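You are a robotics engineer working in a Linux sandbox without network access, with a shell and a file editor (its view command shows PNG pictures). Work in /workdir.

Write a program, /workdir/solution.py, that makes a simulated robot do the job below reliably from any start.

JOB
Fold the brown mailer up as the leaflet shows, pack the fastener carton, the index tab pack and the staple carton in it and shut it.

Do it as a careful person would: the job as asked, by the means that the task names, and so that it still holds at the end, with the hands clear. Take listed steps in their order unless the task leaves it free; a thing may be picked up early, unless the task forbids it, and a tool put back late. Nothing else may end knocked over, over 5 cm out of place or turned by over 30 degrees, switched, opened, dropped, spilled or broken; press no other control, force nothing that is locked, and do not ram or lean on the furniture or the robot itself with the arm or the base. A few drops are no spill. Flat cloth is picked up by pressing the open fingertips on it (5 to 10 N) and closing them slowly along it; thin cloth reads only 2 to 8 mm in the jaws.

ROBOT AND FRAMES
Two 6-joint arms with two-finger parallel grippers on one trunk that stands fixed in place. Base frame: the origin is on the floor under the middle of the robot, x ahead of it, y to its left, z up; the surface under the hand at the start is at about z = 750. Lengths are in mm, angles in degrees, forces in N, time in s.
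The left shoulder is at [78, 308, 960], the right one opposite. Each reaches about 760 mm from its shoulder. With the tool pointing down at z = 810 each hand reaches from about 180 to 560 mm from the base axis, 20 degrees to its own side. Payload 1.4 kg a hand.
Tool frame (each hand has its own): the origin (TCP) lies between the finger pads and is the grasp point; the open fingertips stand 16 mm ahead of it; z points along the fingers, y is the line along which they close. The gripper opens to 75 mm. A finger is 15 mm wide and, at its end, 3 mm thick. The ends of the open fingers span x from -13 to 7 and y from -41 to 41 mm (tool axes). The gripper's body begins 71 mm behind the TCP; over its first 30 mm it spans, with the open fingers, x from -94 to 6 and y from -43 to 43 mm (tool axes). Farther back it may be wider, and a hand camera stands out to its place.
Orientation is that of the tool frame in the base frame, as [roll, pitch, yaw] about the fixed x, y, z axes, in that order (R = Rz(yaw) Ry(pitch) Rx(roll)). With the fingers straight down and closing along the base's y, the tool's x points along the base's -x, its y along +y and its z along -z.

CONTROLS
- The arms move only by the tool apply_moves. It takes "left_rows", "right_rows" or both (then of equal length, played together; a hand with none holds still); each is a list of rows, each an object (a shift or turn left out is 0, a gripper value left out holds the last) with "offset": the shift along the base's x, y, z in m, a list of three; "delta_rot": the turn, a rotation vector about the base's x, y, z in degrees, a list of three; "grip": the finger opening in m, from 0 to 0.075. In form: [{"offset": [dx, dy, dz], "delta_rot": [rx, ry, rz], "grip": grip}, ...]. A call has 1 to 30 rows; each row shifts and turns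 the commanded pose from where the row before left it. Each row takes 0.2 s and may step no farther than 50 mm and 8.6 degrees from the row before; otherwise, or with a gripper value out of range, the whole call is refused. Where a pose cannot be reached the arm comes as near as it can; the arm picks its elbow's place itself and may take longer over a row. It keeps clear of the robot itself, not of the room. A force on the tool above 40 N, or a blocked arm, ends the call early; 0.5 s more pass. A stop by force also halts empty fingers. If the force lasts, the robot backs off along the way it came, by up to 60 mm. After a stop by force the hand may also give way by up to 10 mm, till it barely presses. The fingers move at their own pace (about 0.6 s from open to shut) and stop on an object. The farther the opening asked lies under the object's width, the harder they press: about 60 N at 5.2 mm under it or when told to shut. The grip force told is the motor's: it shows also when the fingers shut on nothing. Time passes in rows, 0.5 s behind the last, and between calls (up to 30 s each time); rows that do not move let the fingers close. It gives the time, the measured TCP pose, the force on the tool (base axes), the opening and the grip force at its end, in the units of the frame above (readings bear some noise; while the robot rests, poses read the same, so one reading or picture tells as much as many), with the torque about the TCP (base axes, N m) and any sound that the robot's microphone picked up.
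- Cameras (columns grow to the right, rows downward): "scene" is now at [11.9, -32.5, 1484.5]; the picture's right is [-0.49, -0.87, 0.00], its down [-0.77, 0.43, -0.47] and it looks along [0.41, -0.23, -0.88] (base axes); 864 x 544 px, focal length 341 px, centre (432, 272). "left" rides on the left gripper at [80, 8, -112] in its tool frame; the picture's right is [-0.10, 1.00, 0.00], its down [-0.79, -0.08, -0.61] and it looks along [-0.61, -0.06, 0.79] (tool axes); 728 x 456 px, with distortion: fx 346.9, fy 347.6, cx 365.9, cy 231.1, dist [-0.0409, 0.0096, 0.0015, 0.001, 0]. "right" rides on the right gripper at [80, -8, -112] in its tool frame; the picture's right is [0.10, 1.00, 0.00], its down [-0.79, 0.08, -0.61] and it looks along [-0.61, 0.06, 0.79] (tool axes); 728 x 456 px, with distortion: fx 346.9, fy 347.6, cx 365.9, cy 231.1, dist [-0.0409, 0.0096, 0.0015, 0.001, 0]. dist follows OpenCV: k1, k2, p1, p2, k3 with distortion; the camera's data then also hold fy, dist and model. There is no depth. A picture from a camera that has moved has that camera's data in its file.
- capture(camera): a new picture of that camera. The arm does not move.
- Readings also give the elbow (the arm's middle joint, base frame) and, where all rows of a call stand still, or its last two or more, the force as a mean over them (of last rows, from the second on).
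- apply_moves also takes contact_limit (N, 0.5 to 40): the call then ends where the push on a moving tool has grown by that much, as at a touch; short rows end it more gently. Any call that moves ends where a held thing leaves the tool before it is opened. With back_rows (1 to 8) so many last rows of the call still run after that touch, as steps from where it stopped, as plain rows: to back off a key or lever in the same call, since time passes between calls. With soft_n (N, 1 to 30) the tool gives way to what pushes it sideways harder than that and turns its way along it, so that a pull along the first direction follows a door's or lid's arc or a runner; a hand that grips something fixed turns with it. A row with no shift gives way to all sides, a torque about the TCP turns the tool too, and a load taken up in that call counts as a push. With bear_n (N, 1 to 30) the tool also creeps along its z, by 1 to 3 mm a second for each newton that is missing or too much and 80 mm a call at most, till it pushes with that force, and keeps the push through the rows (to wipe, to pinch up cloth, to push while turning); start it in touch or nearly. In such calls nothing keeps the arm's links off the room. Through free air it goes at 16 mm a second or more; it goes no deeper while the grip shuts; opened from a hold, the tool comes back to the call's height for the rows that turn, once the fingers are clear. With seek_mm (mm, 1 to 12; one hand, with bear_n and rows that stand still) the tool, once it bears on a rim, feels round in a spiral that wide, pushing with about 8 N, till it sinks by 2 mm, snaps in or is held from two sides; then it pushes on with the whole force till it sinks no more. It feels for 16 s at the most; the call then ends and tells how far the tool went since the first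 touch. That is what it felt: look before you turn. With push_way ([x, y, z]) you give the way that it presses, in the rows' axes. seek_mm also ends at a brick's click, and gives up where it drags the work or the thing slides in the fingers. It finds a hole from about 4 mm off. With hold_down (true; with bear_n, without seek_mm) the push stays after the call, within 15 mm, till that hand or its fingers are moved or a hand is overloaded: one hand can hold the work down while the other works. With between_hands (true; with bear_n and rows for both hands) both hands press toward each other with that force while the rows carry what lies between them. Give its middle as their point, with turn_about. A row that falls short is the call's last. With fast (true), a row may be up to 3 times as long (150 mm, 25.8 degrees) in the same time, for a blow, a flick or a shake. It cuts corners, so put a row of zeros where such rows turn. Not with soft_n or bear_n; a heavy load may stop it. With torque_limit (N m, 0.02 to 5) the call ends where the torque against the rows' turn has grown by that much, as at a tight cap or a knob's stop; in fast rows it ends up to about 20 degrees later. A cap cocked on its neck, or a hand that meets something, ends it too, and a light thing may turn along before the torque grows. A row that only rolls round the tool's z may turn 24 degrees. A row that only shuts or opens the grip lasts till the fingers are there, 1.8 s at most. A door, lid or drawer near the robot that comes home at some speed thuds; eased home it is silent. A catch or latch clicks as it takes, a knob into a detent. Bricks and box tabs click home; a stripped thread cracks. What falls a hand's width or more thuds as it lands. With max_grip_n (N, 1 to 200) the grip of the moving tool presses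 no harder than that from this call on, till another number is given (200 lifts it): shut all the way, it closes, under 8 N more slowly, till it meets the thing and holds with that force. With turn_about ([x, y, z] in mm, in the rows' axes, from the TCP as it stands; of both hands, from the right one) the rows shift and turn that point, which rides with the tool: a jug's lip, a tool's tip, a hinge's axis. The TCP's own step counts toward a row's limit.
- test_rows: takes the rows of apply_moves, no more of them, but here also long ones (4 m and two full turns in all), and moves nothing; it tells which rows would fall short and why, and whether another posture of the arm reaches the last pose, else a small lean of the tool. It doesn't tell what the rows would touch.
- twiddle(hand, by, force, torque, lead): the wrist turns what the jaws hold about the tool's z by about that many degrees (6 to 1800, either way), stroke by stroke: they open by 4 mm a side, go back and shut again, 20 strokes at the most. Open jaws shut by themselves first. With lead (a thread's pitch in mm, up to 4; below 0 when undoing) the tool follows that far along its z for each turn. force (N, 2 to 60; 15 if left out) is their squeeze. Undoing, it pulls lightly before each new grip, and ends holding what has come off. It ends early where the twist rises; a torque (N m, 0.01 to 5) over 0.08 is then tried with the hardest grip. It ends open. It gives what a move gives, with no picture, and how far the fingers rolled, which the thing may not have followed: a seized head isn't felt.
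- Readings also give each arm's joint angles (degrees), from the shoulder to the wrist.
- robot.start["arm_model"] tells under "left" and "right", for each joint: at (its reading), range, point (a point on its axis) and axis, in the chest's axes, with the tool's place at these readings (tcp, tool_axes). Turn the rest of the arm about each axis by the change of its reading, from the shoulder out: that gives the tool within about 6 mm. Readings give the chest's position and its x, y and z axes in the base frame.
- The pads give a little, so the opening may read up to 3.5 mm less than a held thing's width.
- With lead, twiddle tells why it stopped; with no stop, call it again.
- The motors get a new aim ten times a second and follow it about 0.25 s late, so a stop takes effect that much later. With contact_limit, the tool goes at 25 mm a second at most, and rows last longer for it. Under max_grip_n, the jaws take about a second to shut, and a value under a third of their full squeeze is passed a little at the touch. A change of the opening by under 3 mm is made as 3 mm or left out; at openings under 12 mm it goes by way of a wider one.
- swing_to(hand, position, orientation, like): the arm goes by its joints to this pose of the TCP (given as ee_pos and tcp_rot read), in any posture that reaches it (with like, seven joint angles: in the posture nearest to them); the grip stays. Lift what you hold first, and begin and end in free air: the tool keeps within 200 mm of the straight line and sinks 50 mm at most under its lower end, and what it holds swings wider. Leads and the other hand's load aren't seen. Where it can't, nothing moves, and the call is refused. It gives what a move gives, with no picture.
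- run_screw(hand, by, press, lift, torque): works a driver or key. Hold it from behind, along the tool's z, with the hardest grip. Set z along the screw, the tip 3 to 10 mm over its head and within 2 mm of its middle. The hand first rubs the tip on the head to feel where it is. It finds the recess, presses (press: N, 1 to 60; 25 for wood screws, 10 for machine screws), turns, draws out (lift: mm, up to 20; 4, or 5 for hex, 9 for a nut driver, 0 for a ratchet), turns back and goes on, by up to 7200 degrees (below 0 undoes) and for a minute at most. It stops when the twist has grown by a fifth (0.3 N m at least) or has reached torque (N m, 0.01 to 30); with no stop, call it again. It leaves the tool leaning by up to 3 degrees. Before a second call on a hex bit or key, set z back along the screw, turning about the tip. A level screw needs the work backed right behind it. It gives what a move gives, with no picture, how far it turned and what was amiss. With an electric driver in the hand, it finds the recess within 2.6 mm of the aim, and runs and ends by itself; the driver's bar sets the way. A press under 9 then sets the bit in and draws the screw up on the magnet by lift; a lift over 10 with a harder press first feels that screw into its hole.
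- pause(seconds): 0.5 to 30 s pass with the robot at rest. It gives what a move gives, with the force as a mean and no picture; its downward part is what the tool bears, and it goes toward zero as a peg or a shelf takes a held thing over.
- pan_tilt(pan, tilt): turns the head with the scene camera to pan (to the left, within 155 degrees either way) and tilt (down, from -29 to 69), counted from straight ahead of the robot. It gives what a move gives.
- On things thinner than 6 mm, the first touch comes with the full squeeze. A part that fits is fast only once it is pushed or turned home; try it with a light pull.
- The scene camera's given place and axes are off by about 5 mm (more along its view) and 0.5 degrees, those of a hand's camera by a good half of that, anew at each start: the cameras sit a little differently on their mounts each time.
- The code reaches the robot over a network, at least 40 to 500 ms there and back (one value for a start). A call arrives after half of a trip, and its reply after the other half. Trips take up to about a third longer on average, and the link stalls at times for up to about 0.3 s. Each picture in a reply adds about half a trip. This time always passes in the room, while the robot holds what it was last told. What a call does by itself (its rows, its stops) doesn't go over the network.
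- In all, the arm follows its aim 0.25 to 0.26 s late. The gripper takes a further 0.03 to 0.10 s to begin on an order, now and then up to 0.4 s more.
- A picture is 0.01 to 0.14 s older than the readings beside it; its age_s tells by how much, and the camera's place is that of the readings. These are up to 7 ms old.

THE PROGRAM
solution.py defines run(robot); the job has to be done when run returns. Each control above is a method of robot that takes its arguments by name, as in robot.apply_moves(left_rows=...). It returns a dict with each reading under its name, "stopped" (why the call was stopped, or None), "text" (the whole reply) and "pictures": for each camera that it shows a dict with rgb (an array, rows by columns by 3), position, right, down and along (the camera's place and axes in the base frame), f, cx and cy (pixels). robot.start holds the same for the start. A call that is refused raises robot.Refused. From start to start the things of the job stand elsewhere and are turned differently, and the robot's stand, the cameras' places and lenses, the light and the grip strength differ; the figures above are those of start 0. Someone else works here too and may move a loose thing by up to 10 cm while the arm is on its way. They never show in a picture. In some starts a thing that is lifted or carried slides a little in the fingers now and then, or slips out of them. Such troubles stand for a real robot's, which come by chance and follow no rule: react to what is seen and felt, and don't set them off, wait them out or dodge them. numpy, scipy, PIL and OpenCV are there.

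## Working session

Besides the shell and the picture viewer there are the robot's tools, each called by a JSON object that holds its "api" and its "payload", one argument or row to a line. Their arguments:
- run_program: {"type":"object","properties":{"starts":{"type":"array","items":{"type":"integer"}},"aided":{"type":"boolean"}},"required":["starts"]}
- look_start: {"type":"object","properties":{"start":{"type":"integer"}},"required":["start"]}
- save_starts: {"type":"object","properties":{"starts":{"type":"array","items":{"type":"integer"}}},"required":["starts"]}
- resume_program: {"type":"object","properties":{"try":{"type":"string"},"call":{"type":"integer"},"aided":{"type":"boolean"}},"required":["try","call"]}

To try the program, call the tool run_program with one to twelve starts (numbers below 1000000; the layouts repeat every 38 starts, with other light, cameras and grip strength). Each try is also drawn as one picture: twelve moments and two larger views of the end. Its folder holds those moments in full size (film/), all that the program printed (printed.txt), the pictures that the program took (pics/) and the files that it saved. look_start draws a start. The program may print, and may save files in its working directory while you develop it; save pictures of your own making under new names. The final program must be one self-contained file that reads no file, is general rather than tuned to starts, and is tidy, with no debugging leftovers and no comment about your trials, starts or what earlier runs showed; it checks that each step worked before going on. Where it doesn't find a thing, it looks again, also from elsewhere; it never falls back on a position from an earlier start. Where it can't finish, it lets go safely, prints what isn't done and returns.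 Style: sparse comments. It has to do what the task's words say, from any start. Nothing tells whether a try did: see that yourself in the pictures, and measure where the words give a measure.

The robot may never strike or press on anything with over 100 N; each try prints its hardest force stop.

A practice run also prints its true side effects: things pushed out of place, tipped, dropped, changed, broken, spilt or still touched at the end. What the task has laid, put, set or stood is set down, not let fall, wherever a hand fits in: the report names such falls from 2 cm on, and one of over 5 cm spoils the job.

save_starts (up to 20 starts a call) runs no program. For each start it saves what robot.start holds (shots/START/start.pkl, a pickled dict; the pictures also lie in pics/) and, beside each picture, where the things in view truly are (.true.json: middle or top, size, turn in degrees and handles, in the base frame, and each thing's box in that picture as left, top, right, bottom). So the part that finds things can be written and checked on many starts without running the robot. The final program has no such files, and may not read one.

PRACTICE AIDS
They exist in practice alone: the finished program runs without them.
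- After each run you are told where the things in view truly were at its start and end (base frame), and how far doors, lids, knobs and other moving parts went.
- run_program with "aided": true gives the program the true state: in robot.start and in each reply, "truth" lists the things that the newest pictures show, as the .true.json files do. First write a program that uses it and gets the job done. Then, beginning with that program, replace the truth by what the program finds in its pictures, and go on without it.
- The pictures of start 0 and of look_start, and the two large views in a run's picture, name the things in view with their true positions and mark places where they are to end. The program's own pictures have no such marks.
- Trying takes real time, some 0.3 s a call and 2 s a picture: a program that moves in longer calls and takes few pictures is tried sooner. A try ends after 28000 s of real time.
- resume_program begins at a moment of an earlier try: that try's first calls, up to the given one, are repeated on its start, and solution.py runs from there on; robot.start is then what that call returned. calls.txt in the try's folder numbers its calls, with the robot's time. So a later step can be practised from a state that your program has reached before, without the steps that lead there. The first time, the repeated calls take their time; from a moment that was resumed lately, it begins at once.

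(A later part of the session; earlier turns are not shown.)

```bash
cd /workdir; ls; wc -l src/*.py; cat src/a_base.py src/b_box.py
```

```text
dev
old
pics
runs
shots
solution.py
src
start0
  241 src/a_base.py
   75 src/b_box.py
  405 src/c_cam.py
  202 src/d_rig.py
   97 src/dbg.py
  790 src/e_job.py
 1810 total
import re

import numpy as np
import cv2
from scipy.optimize import least_squares
from scipy.spatial.transform import Rotation

HANDS = ('left', 'right')
TABLE = 750.0
CARD = 2.7


class Trouble(Exception):
    """A step did not work."""


# ---------------------------------------------------------------- geometry

def vec(*a):
    return np.array(a, float)


def unit(v):
    return np.asarray(v, float) / np.linalg.norm(v)


def sind(a):
    return np.sin(np.radians(a))


def cosd(a):
    return np.cos(np.radians(a))


def wrap(a):
    return (a + 180) % 360 - 180


def rx(a):
    c, s = cosd(a), sind(a)
    return np.array([[1, 0, 0], [0, c, -s], [0, s, c]])


def ry(a):
    c, s = cosd(a), sind(a)
    return np.array([[c, 0, s], [0, 1, 0], [-s, 0, c]])


def rz(a):
    c, s = cosd(a), sind(a)
    return np.array([[c, -s, 0], [s, c, 0], [0, 0, 1]])


def to_rotvec(R):
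    return Rotation.from_matrix(R).as_rotvec(degrees=True)


def from_rotvec(w):
    return Rotation.from_rotvec(w, degrees=True).as_matrix()


def frame(p=(0, 0, 0), R=np.eye(3)):
    T = np.eye(4)
    T[:3, :3], T[:3, 3] = R, p
    return T


def inv(T):
    return frame(-T[:3, :3].T @ T[:3, 3], T[:3, :3].T)


def apply(T, P):
    return np.asarray(P, float) @ T[:3, :3].T + T[:3, 3]


def flat(x, y, yaw, z=TABLE):
    return frame((x, y, z), rz(yaw))


def yaw_of(T):
    return np.degrees(np.arctan2(T[1, 0], T[0, 0]))


def gap(A, B):
    """Distance (mm) and angle (degrees) between two frames."""
    c = (np.trace(A[:3, :3].T @ B[:3, :3]) - 1) / 2
    return np.linalg.norm(A[:3, 3] - B[:3, 3]), np.degrees(np.arccos(np.clip(c, -1, 1)))


def blend(A, B, t, about=(0, 0, 0)):
    R = from_rotvec(t * to_rotvec(B[:3, :3] @ A[:3, :3].T)) @ A[:3, :3]
    return frame((1 - t) * apply(A, about) + t * apply(B, about) - R @ vec(*about), R)


def shifted(T, d):
    return frame(T[:3, 3] + d, T[:3, :3])


# ---------------------------------------------------------------- arm and hand

LIMITS = np.array([[-148, 173], [-88, 118], [24, 175], [-88, 88], [2, 178], [-118, 118]], float)
STIFFNESS = vec(80, 80, 80, 10, 10, 10)
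MOST_GIVE = 14.5
MIRROR = np.diag([1., -1, 1, 1])
SHOULDER = vec(60, -300, 960)
FLANGE = np.array([[0, 0, 1.], [0, 1, 0], [-1, 0, 0]])
DOWN = np.diag([-1., 1, -1])
TIP = vec(6, 0, 16)
# Sections of a finger: z, x of its back edge, thickness. Its straight edge lies at x = 6.5.
FIN = [(16, -3, 3), (3, -16, 5), (-13, -32, 7.5), (-26, -45, 13), (-37, -60, 17.5), (-45, -94, 21),
       (-53, -94, 24), (-70, -94, 24)]


def forward(hand, q):
    R = rz(q[0])
    p = SHOULDER + R @ vec(20, 0, 0)
    for turn, link in ((q[1], (0, 0, 264)), (q[2] - 90, (245, 0, 60)), (q[3], (74, 0, 0))):
        R = R @ ry(turn)
        p = p + R @ vec(*link)
    R = R @ rz(90 - q[4]) @ rx(q[5])
    T = frame(p + R @ vec(166.3, 0, -44), R @ FLANGE)
    return MIRROR @ T @ MIRROR if hand == 'left' else T


def inverse(hand, T):
    """Joint angles for a tool pose; out of reach, the elbow's angle comes out under its limit."""
    if hand == 'left':
        T = MIRROR @ T @ MIRROR
    R = T[:3, :3]
    w = T[:3, 3] - 166.3 * R[:, 2] - 44 * R[:, 0] - SHOULDER
    q1 = np.degrees(np.arctan2(w[1], w[0]))
    M = rz(-q1) @ R @ FLANGE.T
    q5 = np.degrees(np.arccos(np.clip(M[1, 0], -1, 1)))
    pitch = np.degrees(np.arctan2(-M[2, 0], M[0, 0]))
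    N = rz(q5 - 90) @ ry(-pitch) @ M
    q6 = np.degrees(np.arctan2(N[2, 1], N[1, 1]))
    x, z = np.hypot(w[0], w[1]) - 20 - 74 * cosd(pitch), w[2] + 74 * sind(pitch)
    fore = np.hypot(245, 60)
    c = (x * x + z * z - 264 ** 2 - fore ** 2) / (2 * 264 * fore)
    bend = np.arccos(np.clip(c, -1, 1))
    q2 = np.degrees(np.arctan2(x, z) - np.arctan2(fore * np.sin(bend), 264 + fore * np.cos(bend)))
    q3 = np.degrees(bend + np.arctan2(60, 245)) - 100 * max(c - 1, 0)
    return vec(q1, q2, q3, wrap(pitch - q2 - q3 + 90), q5, q6)


def levers(hand, q, point):
    """How far a point of the tool goes for a radian of each joint."""
    p = apply(forward(hand, q), point)
    return np.array([apply(forward(hand, q + e), point) - p for e in .01 * np.eye(6)]) / np.radians(.01)


def give(hand, q, force, point):
    """How far the soft joints' commands must lie off for a point of the tool to push with a force."""
    if not np.any(force):
        return np.zeros(6)
    off = np.degrees(levers(hand, q, point) @ force / 1000 / STIFFNESS)
    return off * min(1, MOST_GIVE / np.abs(off).max())


def slack(q):
    return min((q - LIMITS[:, 0]).min(), (LIMITS[:, 1] - q).min())


def camera_mount(hand):
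    s = 1 if hand == 'left' else -1
    along, right = unit((-80, -8 * s, 104)), unit((-8 * s, 80, 0))
    return frame((80, 7.85 * s, -111), np.c_[right, np.cross(along, right), along])


def hand_solids(opening):
    solids = []
    for s in (1, -1):
        rings = [np.array([(x, s * (opening / 2 + y), z) for x in (back, 6.5) for y in (0, thick)])
                 for z, back, thick in FIN]
        solids += [np.vstack(pair) for pair in zip(rings, rings[1:])]
    return solids + [np.array([(x, y, z) for x in (-94, 6) for y in (-43, 43) for z in (-65, -85)], float)]


def heading(hand, p):
    return np.degrees(np.arctan2(p[1] - (300 if hand == 'left' else -300), p[0] - 60))


def leaning(hand, p, lean=0, roll=0, point=(0, 0, 0)):
    """A point of the tool at p, the fingers leant away from the shoulder and rolled about their own axis."""
    R = rz(heading(hand, p)) @ ry(-lean) @ DOWN @ rz(roll)
    return frame(p - R @ vec(*point), R)


def stance(tu, tv, spin):
    """Fingers down with their sloping backs toward the azimuth spin, then tipped toward (tu, tv), in degrees."""
    return from_rotvec((tv, -tu, 0)) @ rz(spin) @ DOWN


class Arm:
    """What is known of one arm: its joints' offsets, play and friction, and its camera's seat."""
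    PLAY = vec(.3, .05, 0, .1, .18, .08)

    def __init__(self, hand, reply):
        self.hand = hand
        self.offset = np.zeros(6)
        self.mount = camera_mount(hand)
        self.lag = {1: vec(.5, .9, 1.1, 1.3, 1., .9), -1: vec(.55, 1.9, 1.2, 1.3, 1.1, 1.)}
        self.way = np.zeros(6)
        self.read(reply)
        self.stay()
        self.grip = self.opening
        self.point = vec(2, 0, 16)

    def stay(self):
        self.command, self.aim, self.push = self.reading, self.q.copy(), np.zeros(3)

    def read(self, reply):
        h = self.hand
        self.reading = frame(reply[h + '_ee_pos'],
                             Rotation.from_euler('xyz', reply[h + '_tcp_rot'], degrees=True).as_matrix())
        self.q = inverse(h, self.reading)
        self.opening = reply[h + '_opening']
        self.force = vec(*reply[h + '_contact_force'])

    def true_joints(self, q):
        return q + self.offset - self.PLAY * self.way

    @property
    def pose(self):
        return forward(self.hand, self.true_joints(self.q))

    @property
    def goal(self):
        return forward(self.hand, self.aim + self.offset)

    @property
    def short(self):
        """The way from the working point to its goal."""
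        return apply(self.goal, self.point) - apply(self.pose, self.point)

    def joints_for(self, T):
        return inverse(self.hand, T) - self.offset

    def lead(self, way):
        """How far each joint's command has to run ahead of it."""
        return way * (np.where(way > 0, self.lag[1], self.lag[-1]) + self.PLAY)
from a_base import *


# ---------------------------------------------------------------- the mailer
# Its frame: u to the right, v to the back, the origin under the middle of its base.
# The base's own fold is how far it is tipped up about its back crease.

def arc(centre, r, a0, a1, n=5):
    return [(centre[0] + r * cosd(a), centre[1] + r * sind(a)) for a in np.linspace(a0, a1, n)]


def mirrored(points):
    return [(-u, v) for u, v in points[::-1]]


SIDE = {1: 'right', -1: 'left'}
EAR = [(89.9, 60.5), (140, 61), (143.3, 64.5), (143.3, 109), (118, 123.7), (89.9, 124.3)]
WING = [(82, 128), (92, 130.5), (105, 136.5), (118, 147), (130, 160), (142, 177), (142, 209), (82, 231)]
FLAP = [(78, 237.8)] + arc((62, 283.9), 16, 0, 90)


class Panel:
    """A stiff piece of the blank; it folds up about a line that lies `far` along `out`."""

    def __init__(self, parent, out, far, outline):
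        self.parent, self.outline = parent, np.array(outline, float)
        self.out = vec(*out, 0)
        self.pivot = self.out * far + vec(0, 0, CARD / 2)

    def fold(self, angle):
        R = rx(angle * self.out[1]) if self.out[1] else ry(-angle * self.out[0])
        return frame(self.pivot - R @ self.pivot, R)

    def sides(self):
        """Both ends and the outward normal of each side."""
        A, B = self.outline, np.roll(self.outline, -1, 0)
        N = (B - A)[:, ::-1] * (1, -1) / np.linalg.norm(B - A, axis=1, keepdims=True)
        return A, B, N


def panels():
    def box(u0, u1, v0, v1):
        return [(u0, v0), (u1, v0), (u1, v1), (u0, v1)]

    found = {'base': Panel(None, (0, -1), -57.5, box(-93.2, 93.2, -57.5, 57.5)),
             'front': Panel('base', (0, -1), 57.5, box(-89.9, 89.9, -126.2, -57.5)),
             'back': Panel('base', (0, 1), 57.5, box(-89.9, 89.9, 57.5, 126.6)),
             'lid': Panel('back', (0, 1), 126.6, box(-82, 82, 126.6, 237.8)),
             'flap': Panel('lid', (0, 1), 237.8, FLAP + mirrored(FLAP))}
    for s, side in SIDE.items():
        for name, parent, far, outline in (
                ('front ear', 'front', 89.9, [(u, -v) for u, v in EAR[::-1]]),
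                ('back ear', 'back', 89.9, EAR),
                ('wing', 'lid', 82, WING),
                ('outer', 'base', 93.2, box(93.2, 162.3, -59, 59)),
                ('top', side + ' outer', 162.3, box(162.3, 169.1, -54.5, 54.5)),
                ('inner', side + ' top', 169.1, [(169.1, -54.5), (234.5, -52.5), (234.5, 52.5), (169.1, 54.5)])):
            found[f'{side} {name}'] = Panel(parent, (s, 0), far, outline if s > 0 else mirrored(outline))
    return found


PANELS = panels()


def placed(folds, name):
    """The frame that takes a panel from its place in the flat blank to where the folds put it."""
    panel = PANELS[name]
    T = panel.fold(folds.get(name, 0))
    return T if panel.parent is None else placed(folds, panel.parent) @ T


def astride(heading, flip=1):
    """Jaws on both faces of a flat panel, the fingers pointing along it."""
    z, y = vec(cosd(heading), sind(heading), 0), vec(0, 0, flip)
    return np.c_[np.cross(y, z), y, z]
```

```bash
cd /workdir; cat src/c_cam.py
```

```text
from b_box import *


# ---------------------------------------------------------------- pictures

def sample(img, uv, border=None):
    shape = uv.shape[:-1]
    uv = uv.reshape(1, -1, 2) if uv.ndim == 2 else uv
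    how = dict(borderMode=cv2.BORDER_REPLICATE) if border is None else dict(borderValue=border)
    out = cv2.remap(img, uv.astype(np.float32), None, cv2.INTER_LINEAR, **how)
    return out.reshape(shape + img.shape[2:])


class View:
    """A picture with its camera; T is the best known pose, told the one that the robot gave."""

    def __init__(self, name, data):
        self.name = name
        self.rgb = data['rgb']
        self.h, self.w = self.rgb.shape[:2]
        u, _, vt = np.linalg.svd(np.array([data['right'], data['down'], data['along']], float).T)
        self.T = self.told = frame(data['position'], u @ vt)
        self.f = vec(data['f'], data.get('fy', data['f']))
        self.centre = vec(data['cx'], data['cy'])
        self.dist = vec(*data.get('dist', [0] * 5))
        self.soft = cv2.GaussianBlur(self.rgb.astype(np.float32), (0, 0), 0.7)
        self.hidden = np.zeros((self.h, self.w), np.float32)

    def project(self, P, T=None):
        T = self.T if T is None else T
        c = (P - T[:3, 3]) @ T[:3, :3]
        z = np.maximum(c[..., 2], 1e-3)
        x, y = c[..., 0] / z, c[..., 1] / z
        k1, k2, p1, p2, k3 = self.dist
        r2 = np.minimum(x * x + y * y, 3)
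        k = 1 + r2 * (k1 + r2 * (k2 + r2 * k3))
        xy = np.stack([x * k + 2 * p1 * x * y + p2 * (r2 + 2 * x * x),
                       y * k + p1 * (r2 + 2 * y * y) + 2 * p2 * x * y], -1)
        return np.clip(xy * self.f + self.centre, -9000, 9000)

    def on_level(self, uv, z):
        K = np.array([[self.f[0], 0, self.centre[0]], [0, self.f[1], self.centre[1]], [0, 0, 1]])
        n = cv2.undistortPoints(np.asarray(uv, float).reshape(-1, 1, 2), K, self.dist).reshape(-1, 2)
        d = np.c_[n, np.ones(len(n))] @ self.T[:3, :3].T
        return self.T[:3, 3] + d * ((z - self.T[2, 3]) / d[:, 2:])

    def shows(self, uv):
        inside = (uv > 3).all(-1) & (uv < (self.w - 4, self.h - 4)).all(-1)
        return inside & (sample(self.hidden, uv) < .5)

    def hide(self, solids, grow, T=None):
        mask = np.zeros((self.h, self.w), np.uint8)
        for P in solids:
            cv2.fillConvexPoly(mask, cv2.convexHull(self.project(P, T).astype(np.int32)), 1)
        mask = cv2.dilate(mask, np.ones((2 * grow + 1,) * 2, np.uint8))
        self.hidden = np.maximum(self.hidden, mask)

    def from_above(self, T, us, vs):
        """The picture laid out on the plane of the frame T; rows run along vs."""
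        U, V = np.meshgrid(us, vs)
        return sample(self.soft, self.project(apply(T, np.stack([U, V, 0 * U], -1))), 0)

    def colour_at(self, P):
        uv = self.project(P)
        uv = uv[self.shows(uv)]
        if len(uv) < 5:
            raise Trouble('the mailer is out of sight')
        return np.median(sample(self.soft, uv), 0)

    def likeness(self, colour, shaded=False):
        """How much each pixel looks like the card; in shade it is darker and warmer."""
        d = np.log(self.soft + 6) - np.log(colour + 6).astype(np.float32)
        light = d.mean(-1)
        tint = d - light[..., None]
        like = np.exp(-(tint ** 2).sum(-1) / (2 * .13 ** 2)) * np.clip((light + 1.1) / .6, 0, 1)
        if shaded:
            warm = np.exp(-((tint - (.13, 0, -.13)) ** 2).sum(-1) / (2 * .09 ** 2))
            like = np.maximum(like, warm * np.interp(light, (-1.55, -1.25, -.6, -.3), (0, 1, 1, 0)))
        return like.astype(np.float32)

    def learn_card(self, colour):
        self.log, self.like = np.log(self.soft + 6), self.likeness(colour, shaded=True)


# ---------------------------------------------------------------- the flat blank

NOTCH = arc((0, -126.2), 10, 90, 0) + [(89, -126.2)]
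SLOTS = [[(84.5, v), (84.5, v + 22), (88.3, v + 22), (88.3, v), (84.5, v)] for v in (19.5, -41.5)]
RIM = [NOTCH, [(u, -v) for u, v in EAR[:0:-1]], [(145, -59), (162, -59)],
       [(164, -54.5), (234.5, -52.5), (234.5, -43)], [(234.5, -18), (234.5, 18)],
       [(234.5, 43), (234.5, 52.5), (164, 54.5)], [(162, 59), (145, 59)], EAR[1:], WING[1:], [(78, 242)] + FLAP[1:] + [(0, 299.9)]]


def edge_points(chains, step=4):
    """Points along the right half's cut edges and their mirror images, with outward normals."""
    points, normals = [], []
    for chain in chains:
        for a, b in zip(np.array(chain[:-1], float), np.array(chain[1:], float)):
            n = max(1, round(np.linalg.norm(b - a) / step))
            t = unit(b - a)
            for k in range(n):
                p = a + (b - a) * (k + .5) / n
                for s in (1, -1):
                    points.append((s * p[0], p[1], CARD))
                    normals.append((s * t[1], -t[0], 0))
    return np.array(points), np.array(normals)


BLANK_EDGE, BLANK_NORMAL = edge_points(RIM + SLOTS)
BLANK_FACE = np.array([(u, v, CARD) for u in range(-70, 71, 10) for v in range(-100, 220, 10)], float)


def spot_blank(view):
    """Rough pose of the flat blank, by its outline in a top view of the desk."""
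    step = 4.
    xs, ys = np.arange(-150, 1100, step), np.arange(-850, 700, step)
    top = view.from_above(flat(0, 0, 0, TABLE + CARD), xs, ys)
    light = np.log(top[..., 1] + top[..., 2] + 12)
    n = 85
    best = (-np.inf,)
    for yaw in np.arange(-180, 180, 3.):
        stencil = np.zeros((2 * n + 1,) * 2, np.float32)
        for s in (1, -1):
            ij = np.rint((BLANK_EDGE - 6 * s * BLANK_NORMAL) @ rz(yaw).T / step).astype(int) + n
            np.add.at(stencil, (ij[:, 1], ij[:, 0]), s)
        score = cv2.matchTemplate(light, stencil, cv2.TM_CCORR)
        j, i = np.unravel_index(score.argmax(), score.shape)
        best = max(best, (score[j, i], xs[i + n], ys[j + n], yaw))
    return flat(*best[1:])


def swing_onto_blank(view, M, like, span=72):
    """Turns a camera's pose till the blank's outline roughly covers what the picture shows."""
    like = np.where(view.hidden > 0, np.nan, cv2.GaussianBlur(like, (0, 0), 3)).astype(np.float32)
    steps = np.arange(-span, span + 1, 4.)
    shifts = np.stack(np.meshgrid(steps, steps), -1).reshape(-1, 1, 2)
    inner, outer = (apply(M, (BLANK_EDGE + s * BLANK_NORMAL)[::3]) for s in (-4, 4))
    best = (-np.inf,)
    for roll in (-5, -2.5, 0, 2.5, 5):
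        T = view.T @ frame(R=rz(roll))
        a, b = (sample(like, view.project(P, T)[None] + shifts, np.nan) for P in (inner, outer))
        score = np.nansum(a - b, 1)
        best = max(best, (score.max(), roll, *shifts[score.argmax(), 0]))
    _, roll, du, dv = best
    tilt = np.degrees(vec(.9 * dv, -.85 * du, 0) / view.f[0])
    return view.T @ frame(R=rz(roll) @ from_rotvec(tilt))


def find_edges(view, like, colour, uv, normal, reach):
    """For each point, how far along its normal the card ends, and whether an end was seen."""
    s = np.arange(-reach - 2, reach + 2.1, .5)
    line = uv[:, None] + normal[:, None] * s[None, :, None]
    card, rgb = sample(like, line), sample(view.soft, line)
    strength = np.linalg.norm(rgb[:, 2:-6] - rgb[:, 6:-2], axis=-1) / np.linalg.norm(colour)
    strength *= np.clip(card[:, :-8] - .7 * card[:, 8:], 0, 1) * (sample(view.hidden, line)[:, 4:-4] < .5)
    s = s[4:-4]
    i, k = np.arange(len(uv)), np.argmax(strength * (1 - .4 * (s / reach) ** 2), 1)
    slope = np.linalg.norm(rgb[:, 3:-5] - rgb[:, 5:-3], axis=-1)
    w = np.maximum(slope - .5 * slope[i, k][:, None], 0) * (np.abs(s[None] - s[k][:, None]) <= 2)
    return (w * s).sum(1) / (w.sum(1) + 1e-9), (strength[i, k] > .06) & (k > 0) & (k < len(s) - 1)


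def fit_blank(view, M, reaches, rough=False):
    """The camera's pose relative to the flat blank, and the share of its outline that agrees."""
    colour = view.colour_at(apply(M, BLANK_FACE))
    like = view.likeness(colour)
    T = inv(M) @ (swing_onto_blank(view, M, like) if rough else view.T)
    for reach in reaches:
        uv = view.project(BLANK_EDGE, T)
        seen = view.shows(uv)
        if seen.sum() < 40:
            return T, 0.
        P, N, uv = BLANK_EDGE[seen], BLANK_NORMAL[seen], uv[seen]
        along = view.project(P + np.cross((0, 0, .5), N), T) - uv
        normal = along[:, ::-1] * (1, -1) / (np.linalg.norm(along, axis=1, keepdims=True) + 1e-9)
        normal *= np.sign((normal * (view.project(P + .5 * N, T) - uv)).sum(1, keepdims=True))
        d, found = find_edges(view, like, colour, uv, normal, reach)
        target = uv + normal * d[:, None]
        for _ in range(4):
            def miss(x):
                moved = frame(T[:3, 3] + x[:3], from_rotvec(x[3:]) @ T[:3, :3])
                return ((target - view.project(P, moved)) * normal).sum(1)
            r = miss(np.zeros(6))
            J = np.array([(r - miss(e)) / .05 for e in .05 * np.eye(6)]).T
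            w = found / (1 + (r / max(.5, reach / 4)) ** 2)
            x = np.linalg.solve(J.T @ (J * w[:, None]) + np.diag([.02] * 3 + [.3] * 3), J.T @ (w * r))
            T = frame(T[:3, 3] + x[:3], from_rotvec(x[3:]) @ T[:3, :3])
    return T, (found & (np.abs(r) < 1)).mean()


def find_fingertips(view, opening):
    """Where the two fingertips stand out against the card: (tool point, pixel) pairs."""
    mount = camera_mount(view.name)
    grey = view.soft.sum(-1)
    found = []
    for s in (1, -1):
        tip = vec(6, s * (opening / 2 + 1.5), 15.3)
        uv = view.project(tip, mount)
        u0, v0 = int(uv[0]) - 32, int(uv[1]) - 32
        patch = cv2.resize(grey[v0:v0 + 80, u0:u0 + 64], None, fx=4, fy=4, interpolation=cv2.INTER_CUBIC)
        bright, dark = np.percentile(patch, 70), np.percentile(patch[240:], 8)
        _, labels, stats, _ = cv2.connectedComponentsWithStats((patch < (bright + dark) / 2).astype(np.uint8))
        if bright < 1.6 * dark or len(stats) < 2:
            continue
        blob = labels == 1 + stats[1:, cv2.CC_STAT_AREA].argmax()
        top = np.flatnonzero(blob.any(1))[0]
        if top < 8 or top > 240 or not (16 < blob[top + 16].sum() < 64 and blob[top + 60].sum() < 130):
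            continue
        u = np.nonzero(blob[top:top + 10])[1].mean()
        found.append((tip, vec(u0 + (u + .5) / 4 - .5, v0 + top / 4 - .5)))
    return found


# ---------------------------------------------------------------- the mailer at any stage

def rims(step=5):
    """Points round each panel: owner, place, outward normal, and the panel whose crease it lies on."""
    found = []
    for k, (name, panel) in enumerate(PANELS.items()):
        for a, b, n in zip(*panel.sides()):
            count = round(np.linalg.norm(b - a) / step)
            for p in a + (b - a) * (np.arange(count)[:, None] + .5) / max(count, 1):
                crease = -1
                for j, (other, o) in enumerate(PANELS.items()):
                    on_line = o.outline[np.abs((o.outline - o.pivot[:2]) @ o.out[:2]) < .1] @ np.abs(o.out[1::-1])
                    if (name in (other, o.parent) and o.parent and abs((p - o.pivot[:2]) @ o.out[:2]) < .1
                            and on_line.min() < p @ np.abs(o.out[1::-1]) < on_line.max()):
                        crease = j
                found.append((k, *p, CARD / 2, *n, 0, crease))
    found = np.array(found)
    return found[:, 0].astype(int), found[:, 1:4], found[:, 4:7], found[:, 7].astype(int)


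RIM_OWNER, RIM_POINT, RIM_NORMAL, RIM_CREASE = rims()
NAMES = list(PANELS)
SIDES = [panel.sides() for panel in PANELS.values()]


def frames_of(M, folds):
    T = {None: M}
    for name, panel in PANELS.items():
        T[name] = T[panel.parent] @ panel.fold(folds.get(name, 0))
    return np.array([T[name] for name in NAMES])


def carried(F, P):
    return np.einsum('nij,nj->ni', F[:, :3, :3], P) + F[:, :3, 3]


def first_hit(F, eye, P):
    """The panel that the ray from the eye through each point meets first, or -1."""
    near, which = np.full(len(P), np.inf), np.full(len(P), -1)
    for k, (T, (A, _, N)) in enumerate(zip(F, SIDES)):
        o, d = apply(inv(T), eye), (P - eye) @ T[:3, :3]
        t = (np.copysign(CARD / 2, o[2]) + CARD / 2 - o[2]) / (d[:, 2] + 1e-9)
        inside = ((o[:2] + t[:, None] * d[:, :2]) @ N.T < (A * N).sum(1) + .6).all(1)
        hit = inside & (t > 0) & (t < near)
        near[hit], which[hit] = t[hit], k
    return which


class Edges:
    """The mailer's edges that should show in a picture."""

    def __init__(self, view, M, folds, only=None):
        F, eye = frames_of(M, folds), view.T[:3, 3]
        bent = np.array([abs(folds.get(name, 0)) > 30 for name in NAMES] + [True])
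        keep = bent[RIM_CREASE] & (True if only is None else np.isin(RIM_OWNER, [NAMES.index(n) for n in only]))
        owner, local, outward = RIM_OWNER[keep], RIM_POINT[keep], RIM_NORMAL[keep]
        P, face = carried(F[owner], local), F[owner, :3, 2]
        out = np.einsum('nij,nj->ni', F[owner, :3, :3], outward)
        ray = (P - eye) / np.linalg.norm(P - eye, axis=1, keepdims=True)
        across = np.cross(ray, np.cross(face, out))
        across *= np.sign((across * out).sum(1, keepdims=True)) / (np.linalg.norm(across, axis=1, keepdims=True) + 1e-9)
        lift = CARD / 2 * np.sign((across * face).sum(1))
        P, local = P + lift[:, None] * face, local + lift[:, None] * (0, 0, 1)
        pixel = np.linalg.norm(P - eye, axis=1, keepdims=True) / view.f[0]
        own = first_hit(F, eye, P - (CARD + pixel) * across) == owner
        beyond = first_hit(F, eye, P + (1.5 + 2 * pixel) * across)
        alike = (beyond >= 0) & (np.abs((F[beyond, :3, 2] * face).sum(1)) > .94)
        uv = view.project(P)
        keep = own & ~alike & view.shows(uv)
        self.owner, self.local, self.uv, self.clear = owner[keep], local[keep], uv[keep], beyond[keep] < 0
        along = view.project(P + .5 * np.cross(face, out))[keep] - self.uv
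        self.normal = along[:, ::-1] * (1, -1) / (np.linalg.norm(along, axis=1, keepdims=True) + 1e-9)
        self.normal *= np.sign((self.normal * (view.project(P + across)[keep] - self.uv)).sum(1, keepdims=True))
        self.view = view

    def strength(self, s):
        """How much each point's surroundings, s pixels farther out, look like the card's edge."""
        view = self.view
        line = self.uv[:, None] + self.normal[:, None] * np.asarray(s, float)[None, :, None]
        step = self.normal[:, None]
        a, b = sample(view.log, line - step), sample(view.log, line + step)
        inside, outside = sample(view.like, line - 2 * step), sample(view.like, line + 2 * step)
        cut = np.linalg.norm(a - b, axis=-1) * (sample(view.hidden, line) < .5)
        return cut * np.where(self.clear[:, None], np.clip(inside - .7 * outside, 0, 1), inside * outside)

    def find(self, reach):
        s = np.arange(-reach - 1, reach + 1.1, .5)
        e = self.strength(s)
        i, k = np.arange(len(e)), np.argmax(e * (1 - .4 * (s / reach) ** 2), 1)
        w = np.maximum(e - .6 * e[i, k][:, None], 0) * (np.abs(s[None] - s[k][:, None]) <= 2)
        self.target = self.uv + self.normal * ((w * s).sum(1) / (w.sum(1) + 1e-9))[:, None]
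        self.found = (e[i, k] > .05) & (k > 0) & (k < len(s) - 1)

    def miss(self, F):
        return ((self.target - self.view.project(carried(F[self.owner], self.local))) * self.normal).sum(1)

    def score(self):
        return (np.clip(self.strength((-.7, 0, .7)).max(1) / .15, 0, 1) - .4).sum() if len(self.uv) else 0


def family(name):
    return [name] + [n for child, panel in PANELS.items() if panel.parent == name for n in family(child)]


def fit_mailer(view, M, folds, loose, reaches=(8, 6, 4, 3, 2)):
    """Fits the mailer's place and the folds named in loose to a picture; also gives the share of edges that agree."""
    spread = vec(8, 8, 4, *[6] * len(loose))

    def state(x):
        return M @ frame((x[0], x[1], 0), rz(x[2])), {**folds, **{n: folds[n] + d for n, d in zip(loose, x[3:])}}

    x = 0 * spread
    for reach in reaches:
        edges = Edges(view, *state(x))
        if not len(edges.uv):
            raise Trouble('the mailer is out of sight')
        edges.find(reach)
        r = edges.miss(frames_of(*state(x)))
        J = np.array([(r - edges.miss(frames_of(*state(x + d)))) / .05 for d in .05 * np.eye(len(x))]).T
        step = 0 * x
        for _ in range(4):
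            w = edges.found / (1 + ((r - J @ step) / max(.5, reach / 4)) ** 2)
            step = np.linalg.solve(J.T @ (J * w[:, None]) + np.diag(spread ** -2), J.T @ (w * r) - x / spread ** 2)
        x = x + step
    return *state(x), (edges.found & (np.abs(r - J @ step) < 1)).mean()


def seek_mailer(view, M, folds):
    """Rough place of a mailer that has been moved, by its outline."""
    edges = Edges(view, M, folds)
    P = carried(frames_of(np.eye(4), folds)[edges.owner], edges.local)[edges.clear][::2]
    across, like = 3 * edges.normal[edges.clear][::2], cv2.GaussianBlur(view.like, (0, 0), 2)
    steps = np.arange(-140, 141, 7.)
    shifts = np.array([[(x, y, 0)] for x in steps for y in steps])
    best = (-np.inf,)
    for turn in range(-32, 33, 4):
        uv = view.project(apply(M @ frame(R=rz(turn)), P) + shifts)
        score = (sample(like, uv - across) - sample(like, uv + across)).sum(1)
        best = max(best, (score.max(), turn, score.argmax()))
    return shifted(M @ frame(R=rz(best[1])), shifts[best[2], 0])


def guesses(name):
    """The ways that a fold may lie, with those that go along with it."""
    if name == 'back':
        return [{'base': a * tipped, 'back': a} for tipped, most in ((0, 100), (1, 45)) for a in range(0, most, 3)]
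    if name.endswith('outer'):
        return [dict(zip(family(name), (a, b, b))) for a in range(0, 91, 9) for b in range(0, 91, 9)]
    return [{name: a} for a in range(-39, 125, 3)]


# ---------------------------------------------------------------- the goods

# Each carton's size, and sums of red, green and blue that are positive for its colour.
GOODS = {'fastener carton': ((100, 42, 17), [(-.5, -.5, .76), (0, -1, .9)]),
         'index tab pack': ((85, 45, 16), [(-1.5, 2.23, -1), (1, -.88, 0)]),
         'staple carton': ((65, 38, 16), [(-1, .86, 0), (0, .93, -1)])}
BOARD = 8
COMPASS = np.array([(cosd(a), sind(a)) for a in range(0, 360, 10)])


def corners(size):
    return np.array([(a * size[0] / 2, b * size[1] / 2, c * size[2]) for a in (-1, 1) for b in (-1, 1) for c in (0, 1)])


def find_carton(view, name, level, near, within):
    """The frame of a lying carton's underside, by the outline of its colour; None where it doesn't show."""
    size, tests = GOODS[name]
    mask = (view.soft @ np.transpose(tests) > 2).all(-1) & (view.hidden < .5)
    mask = cv2.morphologyEx(mask.astype(np.uint8), cv2.MORPH_OPEN, np.ones((2, 2), np.uint8))
    glare = (view.soft[..., 2] > 140) & (view.soft[..., 2] > .88 * view.soft[..., 0])
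    best = (4.5, None)
    for joined in (mask, mask | glare):
        labels = cv2.connectedComponents(cv2.dilate(joined, np.ones((3, 3), np.uint8)))[1] * mask
        for k in 1 + np.flatnonzero(np.bincount(labels.ravel())[1:] > 40):
            hull = cv2.convexHull(np.argwhere(labels == k)[:, ::-1].astype(np.float32))[:, 0] - .5
            centre, (a, b), turn = cv2.minAreaRect(view.on_level(hull, level + size[2])[:, :2].astype(np.float32))
            farthest = hull[(hull @ COMPASS.T).argmax(0)]
            free = view.shows(farthest + 3 * COMPASS)
            if not (.7 < max(a, b) / size[0] < 1.6 and .6 < min(a, b) / size[1] < 2 and free.sum() > 20
                    and np.linalg.norm(np.subtract(centre, near)) < within):
                continue

            def miss(x):
                r = (view.project(apply(flat(*x, level), corners(size))) @ COMPASS.T).max(0) - (farthest * COMPASS).sum(1) - .5
                return np.where(r > 0, r / 2, r)[free]

            fit = least_squares(miss, (*centre, turn + 90 * (b > a)), loss='soft_l1', f_scale=.7)
            misfit = np.abs(fit.fun).mean() * np.linalg.norm(view.T[:3, 3] - (*centre, level)) / view.f[0]
            if misfit < best[0]:
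                best = (misfit, flat(*fit.x, level))
    return best[1]
```

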